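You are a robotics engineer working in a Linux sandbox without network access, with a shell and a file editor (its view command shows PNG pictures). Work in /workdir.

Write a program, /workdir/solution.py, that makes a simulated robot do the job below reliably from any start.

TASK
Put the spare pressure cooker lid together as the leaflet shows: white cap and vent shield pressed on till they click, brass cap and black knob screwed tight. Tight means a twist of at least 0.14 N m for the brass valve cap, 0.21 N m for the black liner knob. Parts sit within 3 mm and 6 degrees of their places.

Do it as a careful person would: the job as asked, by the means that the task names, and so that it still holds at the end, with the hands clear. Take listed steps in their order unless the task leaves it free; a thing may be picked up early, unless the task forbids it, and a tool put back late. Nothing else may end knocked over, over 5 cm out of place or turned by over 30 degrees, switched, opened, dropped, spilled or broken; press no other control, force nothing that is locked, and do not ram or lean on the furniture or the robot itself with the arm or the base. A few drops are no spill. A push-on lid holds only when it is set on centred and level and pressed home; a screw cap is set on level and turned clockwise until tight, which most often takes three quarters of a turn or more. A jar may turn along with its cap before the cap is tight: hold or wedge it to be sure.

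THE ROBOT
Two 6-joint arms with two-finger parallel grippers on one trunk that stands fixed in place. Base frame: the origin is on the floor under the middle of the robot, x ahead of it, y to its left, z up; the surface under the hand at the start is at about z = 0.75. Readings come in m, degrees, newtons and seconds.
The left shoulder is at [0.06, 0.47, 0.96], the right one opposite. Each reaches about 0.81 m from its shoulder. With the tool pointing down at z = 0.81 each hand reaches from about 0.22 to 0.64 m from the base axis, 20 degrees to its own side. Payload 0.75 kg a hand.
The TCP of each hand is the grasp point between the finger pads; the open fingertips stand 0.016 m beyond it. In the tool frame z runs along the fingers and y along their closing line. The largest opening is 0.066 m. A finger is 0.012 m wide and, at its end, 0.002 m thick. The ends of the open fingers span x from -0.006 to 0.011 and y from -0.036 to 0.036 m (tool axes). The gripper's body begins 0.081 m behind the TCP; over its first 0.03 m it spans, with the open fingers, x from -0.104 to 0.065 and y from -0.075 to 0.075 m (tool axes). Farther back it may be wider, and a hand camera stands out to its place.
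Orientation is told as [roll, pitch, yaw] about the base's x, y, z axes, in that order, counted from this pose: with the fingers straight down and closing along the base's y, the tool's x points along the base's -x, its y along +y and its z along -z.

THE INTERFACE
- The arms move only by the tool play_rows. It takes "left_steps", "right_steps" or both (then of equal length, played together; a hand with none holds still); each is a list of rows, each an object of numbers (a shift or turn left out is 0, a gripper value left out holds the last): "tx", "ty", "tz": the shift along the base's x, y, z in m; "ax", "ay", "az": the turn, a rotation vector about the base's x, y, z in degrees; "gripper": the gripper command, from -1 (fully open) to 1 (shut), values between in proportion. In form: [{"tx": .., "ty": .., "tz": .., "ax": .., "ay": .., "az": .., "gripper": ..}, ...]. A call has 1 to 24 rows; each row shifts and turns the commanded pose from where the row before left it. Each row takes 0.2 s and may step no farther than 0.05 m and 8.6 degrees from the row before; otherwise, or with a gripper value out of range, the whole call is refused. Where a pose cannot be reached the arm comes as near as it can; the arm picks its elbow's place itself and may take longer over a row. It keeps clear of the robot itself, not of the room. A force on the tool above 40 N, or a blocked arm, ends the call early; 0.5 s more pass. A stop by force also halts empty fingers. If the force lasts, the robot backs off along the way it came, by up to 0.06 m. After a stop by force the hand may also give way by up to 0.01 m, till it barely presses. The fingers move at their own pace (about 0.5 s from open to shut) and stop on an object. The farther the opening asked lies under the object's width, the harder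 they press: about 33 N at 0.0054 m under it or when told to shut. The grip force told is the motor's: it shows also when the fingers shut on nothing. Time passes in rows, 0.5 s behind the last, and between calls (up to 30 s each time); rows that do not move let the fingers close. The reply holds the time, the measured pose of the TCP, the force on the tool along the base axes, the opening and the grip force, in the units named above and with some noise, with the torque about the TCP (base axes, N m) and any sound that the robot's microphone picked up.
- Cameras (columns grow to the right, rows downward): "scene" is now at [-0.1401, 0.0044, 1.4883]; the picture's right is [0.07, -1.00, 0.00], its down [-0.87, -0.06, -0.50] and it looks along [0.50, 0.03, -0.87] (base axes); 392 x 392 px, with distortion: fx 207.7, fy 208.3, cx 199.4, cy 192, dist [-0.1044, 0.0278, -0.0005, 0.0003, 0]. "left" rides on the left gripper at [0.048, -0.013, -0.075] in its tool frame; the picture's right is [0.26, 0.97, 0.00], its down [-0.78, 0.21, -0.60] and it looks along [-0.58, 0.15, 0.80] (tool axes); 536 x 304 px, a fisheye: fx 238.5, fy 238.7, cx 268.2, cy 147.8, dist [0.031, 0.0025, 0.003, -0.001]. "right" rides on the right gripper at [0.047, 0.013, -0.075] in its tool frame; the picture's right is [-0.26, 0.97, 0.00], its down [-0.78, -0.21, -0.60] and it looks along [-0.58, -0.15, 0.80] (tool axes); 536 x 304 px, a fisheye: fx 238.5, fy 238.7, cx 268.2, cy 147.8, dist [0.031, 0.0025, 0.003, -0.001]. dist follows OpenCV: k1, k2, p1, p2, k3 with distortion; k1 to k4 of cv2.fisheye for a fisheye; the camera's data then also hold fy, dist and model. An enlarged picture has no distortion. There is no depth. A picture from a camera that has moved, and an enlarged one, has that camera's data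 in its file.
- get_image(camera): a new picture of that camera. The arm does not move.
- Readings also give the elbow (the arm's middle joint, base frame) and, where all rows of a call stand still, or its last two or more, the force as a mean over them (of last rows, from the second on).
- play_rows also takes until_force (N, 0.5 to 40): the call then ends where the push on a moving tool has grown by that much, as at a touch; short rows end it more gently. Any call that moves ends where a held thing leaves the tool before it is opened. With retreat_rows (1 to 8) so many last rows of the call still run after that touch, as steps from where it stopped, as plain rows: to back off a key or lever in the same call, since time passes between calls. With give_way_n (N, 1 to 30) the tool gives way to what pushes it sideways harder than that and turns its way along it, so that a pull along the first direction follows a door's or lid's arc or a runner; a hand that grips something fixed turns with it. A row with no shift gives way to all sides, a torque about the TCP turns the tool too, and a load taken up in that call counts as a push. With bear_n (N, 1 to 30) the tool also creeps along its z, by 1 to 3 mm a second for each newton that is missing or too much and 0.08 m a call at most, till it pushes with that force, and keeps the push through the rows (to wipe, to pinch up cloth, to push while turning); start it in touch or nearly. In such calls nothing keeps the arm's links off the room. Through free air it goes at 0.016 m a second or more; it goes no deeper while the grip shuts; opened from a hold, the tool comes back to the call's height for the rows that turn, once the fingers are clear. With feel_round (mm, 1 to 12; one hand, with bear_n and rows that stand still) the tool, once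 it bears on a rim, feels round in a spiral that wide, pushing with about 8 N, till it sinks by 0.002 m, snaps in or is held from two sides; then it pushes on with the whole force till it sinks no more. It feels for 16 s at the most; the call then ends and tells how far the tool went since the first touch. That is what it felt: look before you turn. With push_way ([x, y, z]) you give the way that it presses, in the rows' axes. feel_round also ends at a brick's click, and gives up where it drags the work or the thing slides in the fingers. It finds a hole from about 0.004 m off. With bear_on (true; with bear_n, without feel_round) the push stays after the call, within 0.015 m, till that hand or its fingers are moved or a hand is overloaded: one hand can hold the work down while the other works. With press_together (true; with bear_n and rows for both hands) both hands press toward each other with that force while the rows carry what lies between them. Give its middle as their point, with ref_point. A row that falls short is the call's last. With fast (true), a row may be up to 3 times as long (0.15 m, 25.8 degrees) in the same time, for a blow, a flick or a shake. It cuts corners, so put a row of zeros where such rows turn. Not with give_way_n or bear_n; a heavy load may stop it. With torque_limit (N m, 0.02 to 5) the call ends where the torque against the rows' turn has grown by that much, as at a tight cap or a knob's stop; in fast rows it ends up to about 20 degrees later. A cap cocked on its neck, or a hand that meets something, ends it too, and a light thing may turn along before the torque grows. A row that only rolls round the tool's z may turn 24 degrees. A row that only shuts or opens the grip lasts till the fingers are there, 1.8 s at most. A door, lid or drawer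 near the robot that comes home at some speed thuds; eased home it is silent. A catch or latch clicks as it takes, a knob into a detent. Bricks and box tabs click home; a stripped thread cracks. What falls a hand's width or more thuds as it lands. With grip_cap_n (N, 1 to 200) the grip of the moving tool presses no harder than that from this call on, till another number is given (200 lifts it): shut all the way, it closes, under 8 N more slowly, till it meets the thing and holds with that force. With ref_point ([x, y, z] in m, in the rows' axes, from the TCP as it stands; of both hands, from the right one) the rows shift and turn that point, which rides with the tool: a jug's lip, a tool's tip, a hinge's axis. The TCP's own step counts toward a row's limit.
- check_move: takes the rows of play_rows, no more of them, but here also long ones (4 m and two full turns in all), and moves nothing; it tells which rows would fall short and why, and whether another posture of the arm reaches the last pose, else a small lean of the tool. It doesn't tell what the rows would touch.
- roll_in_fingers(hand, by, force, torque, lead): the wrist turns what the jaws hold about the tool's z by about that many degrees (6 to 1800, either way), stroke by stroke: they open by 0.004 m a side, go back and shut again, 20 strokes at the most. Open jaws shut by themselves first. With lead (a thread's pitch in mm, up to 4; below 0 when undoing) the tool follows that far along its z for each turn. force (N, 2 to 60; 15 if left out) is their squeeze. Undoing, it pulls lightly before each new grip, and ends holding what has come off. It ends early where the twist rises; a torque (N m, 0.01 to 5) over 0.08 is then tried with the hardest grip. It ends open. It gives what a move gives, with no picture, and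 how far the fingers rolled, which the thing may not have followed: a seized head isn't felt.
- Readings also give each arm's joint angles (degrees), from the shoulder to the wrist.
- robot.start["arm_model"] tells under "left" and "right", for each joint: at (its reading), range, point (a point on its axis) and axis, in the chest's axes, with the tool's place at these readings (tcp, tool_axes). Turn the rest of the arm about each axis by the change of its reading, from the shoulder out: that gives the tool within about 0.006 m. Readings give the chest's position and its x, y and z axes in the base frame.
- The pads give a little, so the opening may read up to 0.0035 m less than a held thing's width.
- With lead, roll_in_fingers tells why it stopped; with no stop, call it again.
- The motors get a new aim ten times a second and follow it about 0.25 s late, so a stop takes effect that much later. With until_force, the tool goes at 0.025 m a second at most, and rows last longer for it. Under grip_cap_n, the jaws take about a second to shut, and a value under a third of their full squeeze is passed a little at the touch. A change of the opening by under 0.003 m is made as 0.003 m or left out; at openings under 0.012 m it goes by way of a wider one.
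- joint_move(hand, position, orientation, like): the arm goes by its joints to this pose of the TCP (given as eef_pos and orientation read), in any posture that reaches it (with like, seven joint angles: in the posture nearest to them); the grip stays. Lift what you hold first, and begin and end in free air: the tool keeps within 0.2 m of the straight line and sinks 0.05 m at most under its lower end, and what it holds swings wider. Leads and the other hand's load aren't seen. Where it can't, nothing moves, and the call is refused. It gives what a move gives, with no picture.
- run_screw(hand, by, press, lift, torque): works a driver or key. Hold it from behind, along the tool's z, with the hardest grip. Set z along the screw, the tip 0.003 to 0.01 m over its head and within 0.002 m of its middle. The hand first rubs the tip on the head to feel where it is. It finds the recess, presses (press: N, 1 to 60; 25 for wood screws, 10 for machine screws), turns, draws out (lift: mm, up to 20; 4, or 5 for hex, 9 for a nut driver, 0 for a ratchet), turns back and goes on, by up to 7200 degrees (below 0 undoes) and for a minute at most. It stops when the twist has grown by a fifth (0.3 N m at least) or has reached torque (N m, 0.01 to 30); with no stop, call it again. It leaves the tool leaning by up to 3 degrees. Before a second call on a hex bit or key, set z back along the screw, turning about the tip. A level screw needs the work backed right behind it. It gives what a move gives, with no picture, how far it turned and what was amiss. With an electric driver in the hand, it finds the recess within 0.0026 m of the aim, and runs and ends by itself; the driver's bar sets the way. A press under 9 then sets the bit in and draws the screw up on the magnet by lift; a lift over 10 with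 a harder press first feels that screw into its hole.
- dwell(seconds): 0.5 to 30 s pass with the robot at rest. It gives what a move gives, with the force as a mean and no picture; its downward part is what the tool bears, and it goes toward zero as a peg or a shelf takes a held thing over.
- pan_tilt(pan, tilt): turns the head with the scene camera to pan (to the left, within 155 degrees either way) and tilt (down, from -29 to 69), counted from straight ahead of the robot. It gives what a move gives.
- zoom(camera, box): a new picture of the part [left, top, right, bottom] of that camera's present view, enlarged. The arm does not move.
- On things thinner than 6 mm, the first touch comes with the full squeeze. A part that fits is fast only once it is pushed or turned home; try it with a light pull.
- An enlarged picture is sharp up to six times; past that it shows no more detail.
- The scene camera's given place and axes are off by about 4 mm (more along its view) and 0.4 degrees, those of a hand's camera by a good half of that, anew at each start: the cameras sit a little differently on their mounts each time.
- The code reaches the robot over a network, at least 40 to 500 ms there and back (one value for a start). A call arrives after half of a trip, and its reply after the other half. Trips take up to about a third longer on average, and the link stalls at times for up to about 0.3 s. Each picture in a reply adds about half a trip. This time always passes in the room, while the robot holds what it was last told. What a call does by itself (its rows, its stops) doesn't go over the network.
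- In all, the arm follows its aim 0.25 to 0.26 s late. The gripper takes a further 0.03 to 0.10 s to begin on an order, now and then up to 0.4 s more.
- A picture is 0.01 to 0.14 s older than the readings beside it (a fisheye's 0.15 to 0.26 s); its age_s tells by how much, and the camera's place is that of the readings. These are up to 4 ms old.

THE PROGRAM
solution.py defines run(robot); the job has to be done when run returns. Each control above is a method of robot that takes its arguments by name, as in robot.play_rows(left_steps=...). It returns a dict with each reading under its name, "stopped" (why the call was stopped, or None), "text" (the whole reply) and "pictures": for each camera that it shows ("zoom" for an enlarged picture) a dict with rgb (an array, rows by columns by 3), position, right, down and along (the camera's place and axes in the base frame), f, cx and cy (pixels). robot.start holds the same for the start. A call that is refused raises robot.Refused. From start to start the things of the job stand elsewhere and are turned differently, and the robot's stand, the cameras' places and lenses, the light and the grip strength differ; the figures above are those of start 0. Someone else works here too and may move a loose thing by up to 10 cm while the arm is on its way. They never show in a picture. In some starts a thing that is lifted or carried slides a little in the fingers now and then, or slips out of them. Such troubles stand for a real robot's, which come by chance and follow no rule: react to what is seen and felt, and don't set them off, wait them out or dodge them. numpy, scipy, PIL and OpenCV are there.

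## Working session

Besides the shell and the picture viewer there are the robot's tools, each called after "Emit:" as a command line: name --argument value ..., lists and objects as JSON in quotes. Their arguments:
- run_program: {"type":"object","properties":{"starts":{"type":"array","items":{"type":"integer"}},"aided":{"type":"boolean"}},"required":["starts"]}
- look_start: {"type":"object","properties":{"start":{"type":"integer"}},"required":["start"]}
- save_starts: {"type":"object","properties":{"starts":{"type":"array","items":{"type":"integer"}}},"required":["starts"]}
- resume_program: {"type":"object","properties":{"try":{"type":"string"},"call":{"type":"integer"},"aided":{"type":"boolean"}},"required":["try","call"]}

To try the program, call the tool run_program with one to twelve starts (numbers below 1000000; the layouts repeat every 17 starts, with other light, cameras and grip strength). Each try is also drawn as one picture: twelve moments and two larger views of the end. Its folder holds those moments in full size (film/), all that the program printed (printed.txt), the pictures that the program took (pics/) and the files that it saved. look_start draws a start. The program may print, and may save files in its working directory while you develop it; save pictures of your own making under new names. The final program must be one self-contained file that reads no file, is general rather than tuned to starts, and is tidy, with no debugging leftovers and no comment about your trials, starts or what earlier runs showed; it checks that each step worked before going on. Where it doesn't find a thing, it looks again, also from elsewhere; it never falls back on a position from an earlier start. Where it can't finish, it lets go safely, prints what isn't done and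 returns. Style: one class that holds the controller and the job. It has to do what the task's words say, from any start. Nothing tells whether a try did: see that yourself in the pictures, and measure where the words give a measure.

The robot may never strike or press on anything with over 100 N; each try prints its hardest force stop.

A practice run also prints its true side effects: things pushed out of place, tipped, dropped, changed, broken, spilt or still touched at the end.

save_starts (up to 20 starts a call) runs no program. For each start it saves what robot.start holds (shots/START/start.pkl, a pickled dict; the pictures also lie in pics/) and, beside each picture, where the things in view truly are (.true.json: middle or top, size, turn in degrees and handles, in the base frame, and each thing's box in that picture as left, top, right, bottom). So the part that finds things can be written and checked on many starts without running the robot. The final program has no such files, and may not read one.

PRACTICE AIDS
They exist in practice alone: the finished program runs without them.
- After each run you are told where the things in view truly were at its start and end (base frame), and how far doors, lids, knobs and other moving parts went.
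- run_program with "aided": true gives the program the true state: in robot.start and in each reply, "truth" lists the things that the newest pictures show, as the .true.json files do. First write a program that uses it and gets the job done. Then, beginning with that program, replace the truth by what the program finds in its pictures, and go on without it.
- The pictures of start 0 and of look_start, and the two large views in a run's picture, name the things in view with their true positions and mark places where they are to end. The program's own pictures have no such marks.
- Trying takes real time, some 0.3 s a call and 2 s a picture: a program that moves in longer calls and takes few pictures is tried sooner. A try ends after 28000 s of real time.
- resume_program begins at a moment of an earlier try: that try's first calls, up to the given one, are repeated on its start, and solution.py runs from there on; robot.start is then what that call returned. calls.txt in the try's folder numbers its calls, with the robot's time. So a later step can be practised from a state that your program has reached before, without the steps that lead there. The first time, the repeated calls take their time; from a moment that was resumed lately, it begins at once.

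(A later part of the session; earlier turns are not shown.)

Emit:
run_program --starts '[51,61]' --aided true

```text
start 51: the program ran to its end; ended at 229 s after 115 calls; force stops 0; side effects: none; picture: runs/016_start51/film.png
truly, at the start (base frame, m): red float middle [0.37, 0.121, 0.762], turned -53.0 degrees; safety valve plunger middle [0.347, -0.219, 0.763], turned -154.0 degrees; blue sealing ring middle [0.603, 0.408, 0.772], turned 79.0 degrees; aluminum liner plate middle [0.648, -0.308, 0.771], turned -8.0 degrees; white float cap middle [0.395, 0.038, 0.769], turned 148.0 degrees; brass valve cap middle [0.456, -0.164, 0.776], turned 66.0 degrees; vent shield middle [0.347, -0.237, 0.762], turned 35.0 degrees; black liner knob middle [0.366, -0.382, 0.76], turned -46.0 degrees; spare cooker lid middle [0.538, 0.03, 0.797], turned -90.0 degrees; green prep board middle [0.563, 0.03, 0.762], turned -90.0 degrees
truly, at the end (base frame, m): red float middle [0.568, -0.016, 0.811], turned -78.0 degrees; safety valve plunger middle [0.347, -0.219, 0.763], turned -154.0 degrees; blue sealing ring middle [0.603, 0.408, 0.772], turned 79.0 degrees; aluminum liner plate middle [0.648, -0.308, 0.771], turned -9.0 degrees; white float cap middle [0.395, 0.038, 0.769], turned 148.0 degrees; brass valve cap middle [0.456, -0.164, 0.776], turned 66.0 degrees; vent shield middle [0.347, -0.237, 0.762], turned 35.0 degrees; black liner knob middle [0.366, -0.382, 0.76], turned -46.0 degrees; spare cooker lid middle [0.538, 0.03, 0.797], turned -90.0 degrees; green prep board middle [0.563, 0.03, 0.762], turned -90.0 degrees; cooker lid leaflet middle [0.838, 0.03, 0.883], turned -90.0 degrees; tray divider middle [0.373, 0.791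, 0.788], turned -90.0 degrees; tray divider middle [0.338, 0.791, 0.788], turned -90.0 degrees

start 61: the program ran to its end; ended at 200 s after 84 calls; force stops 0; side effects: none; picture: runs/016_start61/film.png
truly, at the start (base frame, m): red float middle [0.373, -0.02, 0.756], turned 93.0 degrees; safety valve plunger middle [0.381, 0.039, 0.763], turned 77.0 degrees; blue sealing ring middle [0.569, 0.405, 0.772], turned -81.0 degrees; aluminum liner plate middle [0.642, -0.252, 0.771], turned -1.0 degrees; white float cap middle [0.415, 0.183, 0.769], turned 122.0 degrees; brass valve cap middle [0.36, 0.096, 0.763], turned -84.0 degrees; vent shield middle [0.342, -0.106, 0.762], turned 168.0 degrees; black liner knob middle [0.349, -0.295, 0.76], turned 152.0 degrees; spare cooker lid middle [0.538, 0.03, 0.797], turned -90.0 degrees; green prep board middle [0.563, 0.03, 0.762], turned -90.0 degrees
truly, at the end (base frame, m): red float middle [0.373, -0.02, 0.756], turned 93.0 degrees; safety valve plunger middle [0.381, 0.039, 0.763], turned 77.0 degrees; blue sealing ring middle [0.569, 0.405, 0.772], turned -81.0 degrees; aluminum liner plate middle [0.642, -0.252, 0.771], turned -1.0 degrees; white float cap middle [0.415, 0.183, 0.769], turned 122.0 degrees; brass valve cap middle [0.36, 0.096, 0.763], turned -84.0 degrees; vent shield middle [0.342, -0.106, 0.762], turned 168.0 degrees; black liner knob middle [0.349, -0.295, 0.76], turned 152.0 degrees; spare cooker lid middle [0.538, 0.03, 0.797], turned -90.0 degrees; green prep board middle [0.563, 0.03, 0.762], turned -90.0 degrees
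```

```bash
cd /workdir; cut -c1-260 runs/016_start51/log.txt; cut -c1-260 runs/016_start61/log.txt | tail -n +3
```

```text
[22 18s] leads [('red float', [(0.82, array([373., 121., 762.]))]), ('white cap', [(0.72, array([398.,  37., 770.])), (0.71, array([407.,  38., 758.]))]), ('plunger', [(0.68, array([ 351., -223.,  763.])), (0.68, array([ 351., -223.,  763.]))]), ('brass cap', 
[61 129s] calib [540.2  29.2 796. ] lean 0.0 az 0 yaw 0.2 (truth [538.  30. 797.] tilt 0 yaw -90.0 @61) [ 0.38 -0.33 -0.22 -1.11 -0.3   3.44  0.38  0.5   0.21] [ 0.04 -0.34 -0.15 -0.17 -0.47 -1.36  0.34  0.57  0.53] {'scene': array([1.05, 0.99, 0.97]), 'right'
[63 135s] inspect black knob True [ 368.1 -380.6  762.2] lean 0.1 (truth [ 366. -382.  760.] tilt 0 yaw -46.0 @63)
[69 154s] inspect vent shield True [ 348.7 -236.7  764.5] lean 179.8 (truth [ 347. -237.  762.] tilt 180 yaw 35.0 @69)
[74 166s] inspect plunger True [ 348.9 -219.8  764.9] lean 2.3 (truth [ 347. -219.  763.] tilt 0 yaw -154.0 @74)
[76 170s] inspect brass cap True [ 458.5 -165.2  777.9] lean 0.3 (truth [ 456. -164.  776.] tilt 0 yaw 66.0 @76)
[78 175s] inspect white cap True [398.1  37.  769.8] lean 0.4 (truth [395.  38. 769.] tilt 0 yaw 148.0 @78)
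[80 179s] inspect red float True [373.5 120.7 761.7] lean 0.2 (truth [370. 121. 762.] tilt 0 yaw -53.0 @80)
[80 179s] time 116.79396605491638
[82 182s] inspect red float True [373.7 120.7 761.7] lean 0.2 (truth [370. 121. 762.] tilt 0 yaw -53.0 @82)
[82 182s] PLAN red float right last pitch 35 q pick [ 61.  56.  60.   7.  29. -12.] put [41. 54. 54.  4. 37. -7.] [570.3 -16.7 799.8] lean 0.0 az -90 yaw -22.3
[83 183s]  fingers 28.4 -> 28.0 F 0.1
[85 186s]  loose [-0.21 -0.    0.72 -0.08  0.01 -0.  ]
[87 189s]  loose [ 1.22 -0.6  -0.07 -0.11 -0.35  0.02]
[87 189s]  settle 0x [ 0.67  0.75 -0.87 -0.01 -0.54  0.21]
[90 194s]  settle 2x [-0.3   0.21  0.29  0.21 -0.28  0.43]
[91 195s]  fingers 0.0 -> 11.0 F 32.0
[93 197s]  held 0.77 [-0.01 -0.17 -0.53  0.04 -0.11 -0.02]
[95 202s]  held 0.75 [-0.07 -0.05  0.18  0.05  0.1  -0.04]
[96 202s]  lidfit 0.63 [ 0.48 -0.09  0.75 -0.18  0.18 -0.09]
[99 208s]  settle 2x [-0.25  0.17  0.95  0.11  0.25 -0.06]
[100 208s]  held 0.75 [-0.03 -0.01  0.06 -0.02 -0.02  0.02]
[101 208s]  lidfit 0.63 [-0.18  0.16  0.16  0.21  0.11  0.2 ]
[106 216s]  settle 5x [ 0.18  0.11  0.04  0.05 -0.   -0.04]
[107 217s]  lower to 9.2 push 0 -> 10.1 [-0.1 -0.3 10.1 -0.1  0.1  0. ] F [-7.  -5.   1.5] M [-0.06 -0.06 -0.03]
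[108 219s]  lower to 6.7 push 0 -> 8.9 [ 0.3 -0.1  8.9 -0.1  0.1 -0. ] F [-10.4  -7.3   3.4] M [-0.08 -0.01 -0.02]
[109 220s]  lower to 4.2 push 0 -> 5.8 [ 0.7  0.3  5.8  0.1  0.2 -0.1] F [-1.1 -0.4  2.8] M [ 0.05  0.08 -0.01]
[110 222s]  lower to 1.7 push 0 -> 3.8 [ 0.8  0.3  3.8  0.1  0.2 -0.3] F [1.4 1.  2.6] M [-0.03  0.17  0.  ]
[111 223s]  lower to -0.8 push 0 -> 1.0 [ 0.6  0.1  1.  -0.1  0.1  0.1] F [-7.3 -6.   2. ] M [ 0.04 -0.19  0.  ]
[112 225s]  lower to -3.3 push 0 -> -0.7 [ 1.2  0.6 -0.7  0.2  0.1 -0.1] F [-5.6 -5.2  4.5] M [ 0.13 -0.18 -0.01]
[113 226s]  fingers 28.4 -> 28.0 F 0.1
[115 228s]  lidfit 0.62 [-0.26 -0.01  0.11  0.   -0.11 -0.21]
[115 228s] (truth [568. -16. 811.] tilt 0 yaw -78.0 @115) (truth [538.  30. 797.] tilt 0 yaw -90.0 @115)
[67 154s] inspect black knob True [ 350.6 -292.2  762.8] lean 0.3 (truth [ 349. -295.  760.] tilt 0 yaw 152.0 @67)
[70 164s] inspect vent shield True [ 344.8 -106.2  763.6] lean 0.3 (truth [ 342. -106.  762.] tilt 0 yaw 168.0 @70)
[72 168s] inspect red float True [376.6 -20.1 755.3] lean 90.0 (truth [373. -20. 756.] tilt 90 yaw 93.0 @72)
[74 172s] inspect plunger True [384.   39.6 763.5] lean 0.8 (truth [381.  39. 763.] tilt 0 yaw 77.0 @74)
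[76 176s] inspect brass cap True [362.8  96.1 762.9] lean 89.0 (truth [360.  96. 763.] tilt 89 yaw -84.0 @76)
[81 192s] inspect white cap True [414.9 181.6 770.7] lean 0.2 (truth [415. 183. 769.] tilt 0 yaw 122.0 @81)
[81 192s] time 119.89369130134583
[84 200s] inspect red float True [376.3 -21.5 755.9] lean 90.0 (truth [373. -20. 756.] tilt 90 yaw 93.0 @84)
[84 200s] Traceback (most recent call last):
  File "solution.py", line 1444, in run
    h,g,T,last=j.plan(p); j.take(p,h,g)
               ~~~~~~^^^
  File "solution.py", line 1396, in new
    r = old(self, *a, **k)
  File "solution.py", line 1236, in plan
    stages = self.stages(part)
  File "solution.py", line 1213, in stages
    level = self.level_at(at)
  File "solution.py", line 1021, in level_at
    x, y, _ = apply(inv(self.board), point)
              ~~~~~^^^^^^^^^^^^^^^^^^^^^^^^
  File "solution.py", line 46, in apply
    return np.asarray(points, float) @ np.swapaxes(T[..., :3, :3], -1, -2) + \
           ~~~~~~~~~~~~~~~~~~~~~~~~~~^~~~~~~~~~~~~~~~~~~~~~~~~~~~~~~~~~~~~
ValueError: matmul: Input operand 1 has a mismatch in its core dimension 0, with gufunc signature (n?,k),(k,m?)->(n?,m?) (size 3 is different from 2)
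```

```bash
cd /workdir && ls -la . src dev exp && wc -l src/* && cat build.sh && cat src/0_head.py src/a_geo.py
```

```text
.:
total 132
drwxr-xr-x 12 agent agent  4096 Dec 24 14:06 .
drwxr-xr-x 22 root  root   4096 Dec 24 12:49 ..
drwxr-xr-x  2 agent agent  4096 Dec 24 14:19 __pycache__
-rwxr-xr-x  1 agent agent   182 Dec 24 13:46 build.sh
drwxr-xr-x  2 agent agent  4096 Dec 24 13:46 dev
drwxr-xr-x  2 agent agent  4096 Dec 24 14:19 exp
-rw-r--r--  1 agent agent   710 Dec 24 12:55 mont.py
drwxr-xr-x  2 agent agent  4096 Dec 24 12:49 pics
drwxr-xr-x 51 agent agent  4096 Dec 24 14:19 runs
drwxr-xr-x 19 agent agent  4096 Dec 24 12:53 shots
-rw-r--r--  1 agent agent 77594 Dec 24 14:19 solution.py
drwxr-xr-x  2 agent agent  4096 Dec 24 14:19 src
drwxr-xr-x  2 agent agent  4096 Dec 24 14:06 src_bak1
drwxr-xr-x  3 agent agent  4096 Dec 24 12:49 start0
drwxr-xr-x  2 agent agent  4096 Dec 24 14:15 tmp

dev:
total 20
drwxr-xr-x  2 agent agent 4096 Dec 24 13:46 .
drwxr-xr-x 12 agent agent 4096 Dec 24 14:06 ..
-rw-r--r--  1 agent agent 5502 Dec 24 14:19 hook.py
-rw-r--r--  1 agent agent  586 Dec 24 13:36 plot.py

exp:
total 68
drwxr-xr-x  2 agent agent 4096 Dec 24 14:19 .
drwxr-xr-x 12 agent agent 4096 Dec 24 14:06 ..
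-rw-r--r--  1 agent agent 1372 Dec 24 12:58 e1.py
-rw-r--r--  1 agent agent  810 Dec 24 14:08 e10.py
-rw-r--r--  1 agent agent  716 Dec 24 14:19 e11.py
-rw-r--r--  1 agent agent 2012 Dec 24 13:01 e2.py
-rw-r--r--  1 agent agent 1584 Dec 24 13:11 e3.py
-rw-r--r--  1 agent agent 1293 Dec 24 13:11 e4.py
-rw-r--r--  1 agent agent 1678 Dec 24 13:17 e5.py
-rw-r--r--  1 agent agent 2022 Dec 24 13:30 e6.py
-rw-r--r--  1 agent agent 1559 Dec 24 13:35 e7.py
-rw-r--r--  1 agent agent 1678 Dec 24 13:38 e8.py
-rw-r--r--  1 agent agent 1899 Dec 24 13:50 e9.py
-rw-r--r--  1 agent agent 1013 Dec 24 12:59 kin.py
-rw-r--r--  1 agent agent 2175 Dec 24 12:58 lib0.py
-rw-r--r--  1 agent agent 7633 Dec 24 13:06 vis0.py

src:
total 96
drwxr-xr-x  2 agent agent  4096 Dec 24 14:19 .
drwxr-xr-x 12 agent agent  4096 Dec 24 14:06 ..
-rw-r--r--  1 agent agent   304 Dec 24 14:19 0_head.py
-rw-r--r--  1 agent agent  4302 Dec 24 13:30 a_geo.py
-rw-r--r--  1 agent agent 11566 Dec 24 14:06 b_vis.py
-rw-r--r--  1 agent agent 12957 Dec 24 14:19 c_world.py
-rw-r--r--  1 agent agent  3457 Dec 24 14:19 c_zplan.py
-rw-r--r--  1 agent agent 18459 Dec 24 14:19 d_arm.py
-rw-r--r--  1 agent agent 11342 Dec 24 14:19 e_find.py
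-rw-r--r--  1 agent agent  8989 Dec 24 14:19 f_handle.py
   10 src/0_head.py
  107 src/a_geo.py
  242 src/b_vis.py
  246 src/c_world.py
   77 src/c_zplan.py
  330 src/d_arm.py
  190 src/e_find.py
  163 src/f_handle.py
 1365 total
#!/bin/bash
# usage: build.sh [extra files]; no arguments gives the final program
cd /workdir; cat src/0_head.py src/[a-y]_*.py "$@" > solution.py; python3 -m py_compile solution.py
"""Assemble the spare pressure cooker lid in the order of its leaflet."""
from types import SimpleNamespace

import cv2
import numpy as np
from numpy.linalg import inv, norm
from scipy.ndimage import maximum_filter1d
from scipy.optimize import least_squares
from scipy.spatial.transform import Rotation

# Lengths are in millimetres and angles in radians; poses are 4 x 4 matrices in the base frame.

DEG = np.pi / 180
UP = np.array([0.0, 0.0, 1.0])
HANDS = ('left', 'right')

SHOULDER = {'left': np.array([60.0, 470.0, 960.0]), 'right': np.array([60.0, -470.0, 960.0])}
UPPER_ARM = np.array([59.55, 0.0, 300.0])
FOREARM, WRIST_TO_TCP = 300.0, 199.7
FINGERS_DOWN = np.diag([-1.0, 1.0, -1.0])


def turn(axis, angle):
    """Rotation about x, y or z (0, 1, 2); takes an array of angles too."""
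    angle = np.asarray(angle, float)
    i, j = (axis + 1) % 3, (axis + 2) % 3
    R = np.zeros(angle.shape + (3, 3))
    R[..., axis, axis] = 1
    R[..., i, i] = R[..., j, j] = np.cos(angle)
    R[..., j, i], R[..., i, j] = np.sin(angle), -np.sin(angle)
    return R


def pose(R=np.eye(3), p=(0, 0, 0)):
    R, p = np.asarray(R, float), np.asarray(p, float)
    T = np.zeros(np.broadcast_shapes(R.shape[:-2], p.shape[:-1]) + (4, 4))
    T[..., :3, :3], T[..., :3, 3], T[..., 3, 3] = R, p, 1
    return T


def shift(x=0.0, y=0.0, z=0.0):
    return pose(p=(x, y, z))


def apply(T, points):
    return np.asarray(points, float) @ np.swapaxes(T[..., :3, :3], -1, -2) + \
        (T[..., None, :3, 3] if T.ndim > 2 and np.ndim(points) > 1 else T[..., :3, 3])


def unit(v):
    return v / (norm(v, axis=-1, keepdims=True) + 1e-12)


def wrap(angle):
    return (angle + np.pi) % (2 * np.pi) - np.pi


def moved(T, step, pivot=(0, 0, 0)):
    """T shifted by step[:3] and turned by the vector step[3:] about a point given in its own frame."""
    R = Rotation.from_rotvec(step[3:]).as_matrix() @ T[:3, :3]
    return pose(R, apply(T, pivot) + step[:3] - R @ pivot)


def difference(T, T0, pivot=(0, 0, 0)):
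    """The step with which moved() takes T0 to T."""
    return np.r_[apply(T, pivot) - apply(T0, pivot), Rotation.from_matrix(T[:3, :3] @ T0[:3, :3].T).as_rotvec()]


def swing(a, b):
    """The shortest rotation from direction a to direction b."""
    axis = np.cross(a, b)
    return Rotation.from_rotvec(unit(axis) * np.arctan2(norm(axis), np.dot(a, b))).as_matrix()


def lean(T):
    """Angle between the z axis of a pose and the vertical."""
    return np.arccos(np.clip(T[..., 2, 2], -1, 1))


def tool_axes(heading, tilt):
    """Fingers pointing down and by tilt toward heading, with the camera on the low side."""
    return turn(2, heading) @ turn(1, -np.asarray(tilt)) @ FINGERS_DOWN


def forward(hand, q):
    """Tool pose for six joint angles, with the joints' axes and points on them."""
    waist = turn(2, q[0])
    upper = waist @ turn(1, q[1])
    fore = upper @ turn(1, q[2] - np.pi / 2)
    rolled = fore @ turn(0, q[3])
    bent = rolled @ turn(1, q[4])
    elbow = SHOULDER[hand] + upper @ UPPER_ARM
    wrist = elbow + fore[:, 0] * FOREARM
    T = pose(bent @ turn(0, q[5]) @ turn(1, -np.pi / 2) @ FINGERS_DOWN, wrist + bent[:, 0] * WRIST_TO_TCP)
    axes = np.array([UP, waist[:, 1], waist[:, 1], fore[:, 0], rolled[:, 1], bent[:, 0]])
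    return T, axes, np.array([SHOULDER[hand], SHOULDER[hand], elbow, wrist, wrist, wrist])


def jacobian(hand, q, point=(0, 0, 0)):
    """Shift of a point of the tool, and the tool's turn, for a unit turn of each joint."""
    T, axes, origins = forward(hand, q)
    return np.c_[np.cross(axes, apply(T, point) - origins), axes].T


def joints(hand, T):
    """Joint angles (elbow up, wrist bent down) for tool poses; a pose too far off gives a stretched arm."""
    wrist = T[..., :3, 3] - WRIST_TO_TCP * T[..., :3, 2] - SHOULDER[hand]
    upper, span = norm(UPPER_ARM), norm(wrist, axis=-1)
    rise = np.arcsin(wrist[..., 2] / span)
    at_shoulder = np.arccos(np.clip((upper ** 2 + span ** 2 - FOREARM ** 2) / (2 * upper * span), -1, 1))
    at_wrist = np.arccos(np.clip((FOREARM ** 2 + span ** 2 - upper ** 2) / (2 * FOREARM * span), -1, 1))
    waist = np.arctan2(wrist[..., 1], wrist[..., 0])
    shoulder = np.arctan2(UPPER_ARM[2], UPPER_ARM[0]) - rise - at_shoulder
    fore = turn(2, waist) @ turn(1, at_wrist - rise)
    M = np.swapaxes(fore, -1, -2) @ T[..., :3, :3] @ FINGERS_DOWN @ turn(1, np.pi / 2)
    return np.stack([waist, shoulder, np.pi / 2 - shoulder + at_wrist - rise, np.arctan2(M[..., 1, 0], -M[..., 2, 0]),
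                     np.arccos(np.clip(M[..., 0, 0], -1, 1)), np.arctan2(M[..., 0, 1], M[..., 0, 2])], -1)
```

```bash
cd /workdir && cat src/b_vis.py
```

```text
# Things are modelled as solids of revolution and found by laying their outlines on the edges in a picture.

# At a corner of a profile there shows its circle, the wall that follows it, or the circle where it is the silhouette.
RIM, WALL, BROW = 1, 2, 4
CELL = 0.2


def body(profile, at=(0, 0, 0)):
    """A solid of revolution; the profile runs anticlockwise as rows of radius, height and what shows."""
    profile = np.array(profile, float)
    low = profile[:, 1].min()
    corners = (profile[:, :2] - (0, low)) / CELL + 1
    filled = np.zeros(corners.max(0).astype(int)[::-1] + 3, np.uint8)
    cv2.fillPoly(filled, [np.round(corners * 16).astype(np.int32)], 1, shift=4)
    filled[:, 0] = filled[:, 1]
    return SimpleNamespace(profile=profile, at=np.array(at, float), low=low,
                           filled=cv2.erode(filled, np.ones((3, 3), np.uint8)) > 0)


def set_at(shape, at):
    return [SimpleNamespace(**{**vars(b), 'at': b.at + at}) for b in shape]


def surface(shape, spacing):
    """Points spread over the bodies, or without a spacing only on the circles at their corners."""
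    circles = []
    for b in shape:
        for start, end in zip(b.profile[:, :2], np.roll(b.profile[:, :2], -1, 0)):
            for r, z in np.linspace(start, end, int(norm(end - start) / spacing) + 1 if spacing else 1, endpoint=False):
                a = np.linspace(0, 2 * np.pi, int(2 * np.pi * r / (spacing or min(r / 4 + 0.1, 12))) + 1, endpoint=False)
                circles.append(b.at + np.c_[r * np.cos(a), r * np.sin(a), np.full_like(a, z)])
    return np.vstack(circles)


def outline(shape, eye, spacing):
    """Points and tangents of the edges of a list of bodies that are seen from an eye."""
    points, tangents = [], []
    for b in shape:
        e = eye - b.at
        for k, (r, z, shows) in enumerate(b.profile):
            if int(shows) & (RIM | BROW):
                a = np.linspace(0, 2 * np.pi, int(np.clip(2 * np.pi * r / spacing, 12, 110)), endpoint=False)
                if int(shows) & BROW:
                    facing = [dz * (e[0] * np.cos(a) + e[1] * np.sin(a) - r) - dr * (e[2] - z)
                              for dr, dz in np.diff(b.profile[k - 1:k + 2, :2], axis=0)]
                    a = a[facing[0] * facing[1] < 0]
                points.append(b.at + np.c_[r * np.cos(a), r * np.sin(a), np.full_like(a, z)])
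                tangents.append(np.c_[-np.sin(a), np.cos(a), 0 * a])
            if int(shows) & WALL:
                dr, dz = b.profile[k + 1, :2] - (r, z)
                graze = (dz * r - dr * (z - e[2])) / (dz * np.hypot(e[0], e[1]) + 1e-12)
                count = max(int(np.hypot(dr, dz) / spacing), 1)
                for side in (1, -1) if abs(graze) < 1 else ():
                    a = np.arctan2(e[1], e[0]) + side * np.arccos(graze)
                    out = np.array([np.cos(a), np.sin(a), 0])
                    along = dr * out + dz * UP
                    points.append(b.at + r * out + z * UP + (np.arange(count)[:, None] + 0.5) / count * along)
                    tangents.append(np.tile(unit(along), (count, 1)))
    points, tangents = np.vstack(points), np.vstack(tangents)
    seen = ~covered(shape, points, eye)
    return points[seen], tangents[seen]


def covered(shape, points, eye):
    """Which points have one of the bodies between them and the eye."""
    ray = points[:, None] + unit(eye - points)[:, None] * (0.8 * np.arange(1, 41) ** 1.2)[:, None]
    hit = np.zeros(len(points), bool)
    for b in shape:
        rows, columns = b.filled.shape
        r = np.hypot(ray[..., 0] - b.at[0], ray[..., 1] - b.at[1]) / CELL + 1.5
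        z = (ray[..., 2] - b.at[2] - b.low) / CELL + 1.5
        hit |= b.filled[np.clip(z.astype(int), 0, rows - 1), np.minimum(r.astype(int), columns - 1)].any(1)
    return hit


def camera_pose(picture):
    U, _, V = np.linalg.svd(np.array([picture['right'], picture['down'], picture['along']], float))
    return pose((U @ V).T, 1000 * np.asarray(picture['position']))


def make_view(rgb, f, centre, T):
    """An undistorted picture with its camera and its colour gradients."""
    smooth = cv2.GaussianBlur(np.sqrt(rgb.astype(np.float32) + 8) * 22, (0, 0), 0.8)
    return SimpleNamespace(rgb=rgb, f=f, centre=np.asarray(centre, float), T=T, smooth=smooth, maps=None,
                           gx=cv2.Sobel(smooth, -1, 1, 0, scale=1 / 8), gy=cv2.Sobel(smooth, -1, 0, 1, scale=1 / 8),
                           hidden=np.zeros(rgb.shape[:2], np.uint8))


def shrunk(view, factor):
    if factor > 0.9:
        return view
    size = int(round(len(view.rgb) * factor))
    factor = size / len(view.rgb)
    small = make_view(cv2.resize(view.rgb, (size, size), interpolation=cv2.INTER_AREA), view.f * factor,
                      (view.centre + 0.5) * factor - 0.5, view.T)
    small.hidden = cv2.resize(view.hidden, (size, size), interpolation=cv2.INTER_NEAREST)
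    return small


def project(view, points):
    local = apply(inv(view.T), points)
    return view.centre + view.f * local[..., :2] / np.maximum(local[..., 2:], 1)


def sight(view, pixels):
    """Directions in which pixels look."""
    xy = (np.asarray(pixels, float) - view.centre) / view.f
    return unit(np.concatenate([xy, np.ones_like(xy[..., :1])], -1) @ view.T[:3, :3].T)


def on_level(view, pixels, z):
    way = sight(view, pixels)
    return view.T[:3, 3] + way * (z - view.T[2, 3]) / np.minimum(way[..., 2:], -1e-3)


def scale(view, point):
    """Pixels to the millimetre at a point."""
    return view.f / max(apply(inv(view.T), point)[2], 1)


def in_picture(view, pixels, margin=3):
    return ((pixels > margin) & (pixels < len(view.rgb) - 1 - margin)).all(-1)


def shown(view, pixels):
    ok = in_picture(view, pixels)
    ok[ok] = view.hidden[pixels[ok, 1].astype(int), pixels[ok, 0].astype(int)] == 0
    return ok


def sample(image, pixels):
    pixels = pixels.astype(np.float32)
    return cv2.remap(image, pixels[..., 0], pixels[..., 1], cv2.INTER_CUBIC, borderMode=cv2.BORDER_REPLICATE)


def hide(view, points, margin=2):
    """Mark the convex hull of points as not to be looked at."""
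    hull = cv2.convexHull(np.clip(project(view, points), -9000, 9000).round().astype(np.int32))
    cv2.fillConvexPoly(view.hidden, hull, 1)
    cv2.polylines(view.hidden, [hull], True, 1, 2 * margin + 1)
    view.maps = None


def traced(view, shape, T, spacing):
    """The outline of a shape (bodies, or fixed points and tangents) at a pose: points, pixels and normals."""
    if isinstance(shape, list):
        shape = outline(shape, apply(inv(T), view.T[:3, 3]), spacing)
    points = apply(T, shape[0])
    pixels = project(view, points)
    along = unit(project(view, points + 0.05 * shape[1] @ T[:3, :3].T) - pixels)
    return points, pixels, np.c_[-along[:, 1], along[:, 0]]


def strength(across, along):
    edge = np.maximum(across - 1.4 * along, 0)
    return edge / (edge + 5)


def nearest_edges(view, pixels, normals, window):
    """Offset along its normal from each pixel to the most fitting edge within a window, and its strength."""
    offsets = np.arange(-window - 0.5, window + 0.6, 0.5)
    line = pixels[:, None] + normals[:, None] * offsets[:, None]
    gx, gy = sample(view.gx, line), sample(view.gy, line)
    nx, ny = normals[:, 0, None, None], normals[:, 1, None, None]
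    across = norm(gx * nx + gy * ny, axis=2)
    peak = (across[:, 1:-1] >= across[:, :-2]) & (across[:, 1:-1] > across[:, 2:])
    good = peak * strength(across, norm(gx * ny - gy * nx, axis=2))[:, 1:-1]
    k, i = (good * np.exp(-(offsets[1:-1] / window) ** 2)).argmax(1), np.arange(len(pixels))
    before, at, after = across[i, k], across[i, k + 1], across[i, k + 2]
    between = 0.25 * (before - after) / np.minimum(before - 2 * at + after, -1e-6)
    return offsets[k + 1] + np.clip(between, -0.5, 0.5), good[i, k]


def align(views, shape, T, spread, pivot=(0, 0, 0), prior=None, windows=(6, 4, 2.5, 2)):
    """Fit the pose of a shape to edges; spread tells how far the six parts of its step from prior may go."""
    prior = T if prior is None else prior
    stiffness = np.diag(np.asarray(spread, float) ** -2.0)
    result = SimpleNamespace(T=T, score=0.0, seen=0.0, information=np.zeros((6, 6)))
    for window in windows:
        found, total = [], 0
        for view in views:
            centre = apply(T, pivot)
            points, pixels, normals = traced(view, shape, T, 4 / scale(view, centre))
            ok = shown(view, pixels)
            total += len(ok)
            if ok.sum() > 5:
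                points, pixels, normals = points[ok], pixels[ok], normals[ok]
                G = np.stack([((project(view, points + 0.01 * e) - pixels) * normals).sum(1) * 100
                              for e in np.eye(3)], 1)
                found.append((np.c_[G, np.cross(points - centre, G)], *nearest_edges(view, pixels, normals, window)))
        if not found:
            return result
        J, offset, good = (np.concatenate(part) for part in zip(*found))
        off_prior, step = difference(T, prior, pivot), np.zeros(6)
        for _ in range(6):
            weight = 0.5 * good / (1 + ((offset - J @ step) / (0.3 * window)) ** 2) ** 2
            information = J.T @ (J * weight[:, None])
            step = np.linalg.solve(information + stiffness, J.T @ (weight * offset) - stiffness @ off_prior)
        T = moved(T, step, pivot)
    support = good * np.exp(-((offset - J @ step) / 1.2) ** 2)
    return SimpleNamespace(T=T, score=support.mean(), seen=len(good) / total, information=information)


def edge_maps(view):
    """For eight directions, how much more edge there is at a pixel than round it."""
    if view.maps is None:
        view.maps = []
        for c, s in zip(np.cos(np.arange(8) * np.pi / 8), np.sin(np.arange(8) * np.pi / 8)):
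            edge = strength(norm(view.gx * c + view.gy * s, axis=2), 0.85 * norm(view.gx * s - view.gy * c, axis=2))
            edge = edge.astype(np.float32) * (view.hidden == 0)
            view.maps.append(cv2.GaussianBlur(edge, (0, 0), 1.2) - 0.7 * cv2.GaussianBlur(edge, (0, 0), 5))
    return view.maps


def slide(view, shape, T, pivot, radius):
    """Slide an outline over the picture by up to radius pixels: its best fit and where the pivot then shows."""
    centre = apply(T, pivot)
    _, pixels, normals = traced(view, shape, T, 2.5 / scale(view, centre))
    directions = np.round(np.arctan2(normals[:, 1], normals[:, 0]) / (np.pi / 8)).astype(int) % 8
    maps, size = edge_maps(view), 2 * radius + 1
    votes = np.zeros((size, size), np.float32)
    for (u, v), k in zip(np.round(pixels).astype(int) - radius, directions):
        patch = maps[k][max(v, 0):max(v + size, 0), max(u, 0):max(u + size, 0)]
        votes[max(-v, 0):max(-v, 0) + patch.shape[0], max(-u, 0):max(-u, 0) + patch.shape[1]] += patch
    v, u = np.unravel_index(votes.argmax(), votes.shape)
    return votes.max() / len(pixels), project(view, centre) + (u - radius, v - radius)


def slid_level(view, shape, T, pivot, radius):
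    """The score and the pose of slide() for a thing that keeps its height."""
    score, pixel = slide(view, shape, T, pivot, radius)
    centre = apply(T, pivot)
    return score, pose(p=on_level(view, pixel, centre[2]) - centre) @ T


def slid_round(view, shape, T, pivot, radius):
    """The score and the pose of slide() for a camera that may be turned."""
    score, pixel = slide(view, shape, T, pivot, radius)
    eye = view.T[:3, 3]
    return score, pose(swing(unit(apply(T, pivot) - eye), sight(view, pixel)), eye) @ pose(p=-eye) @ T
```

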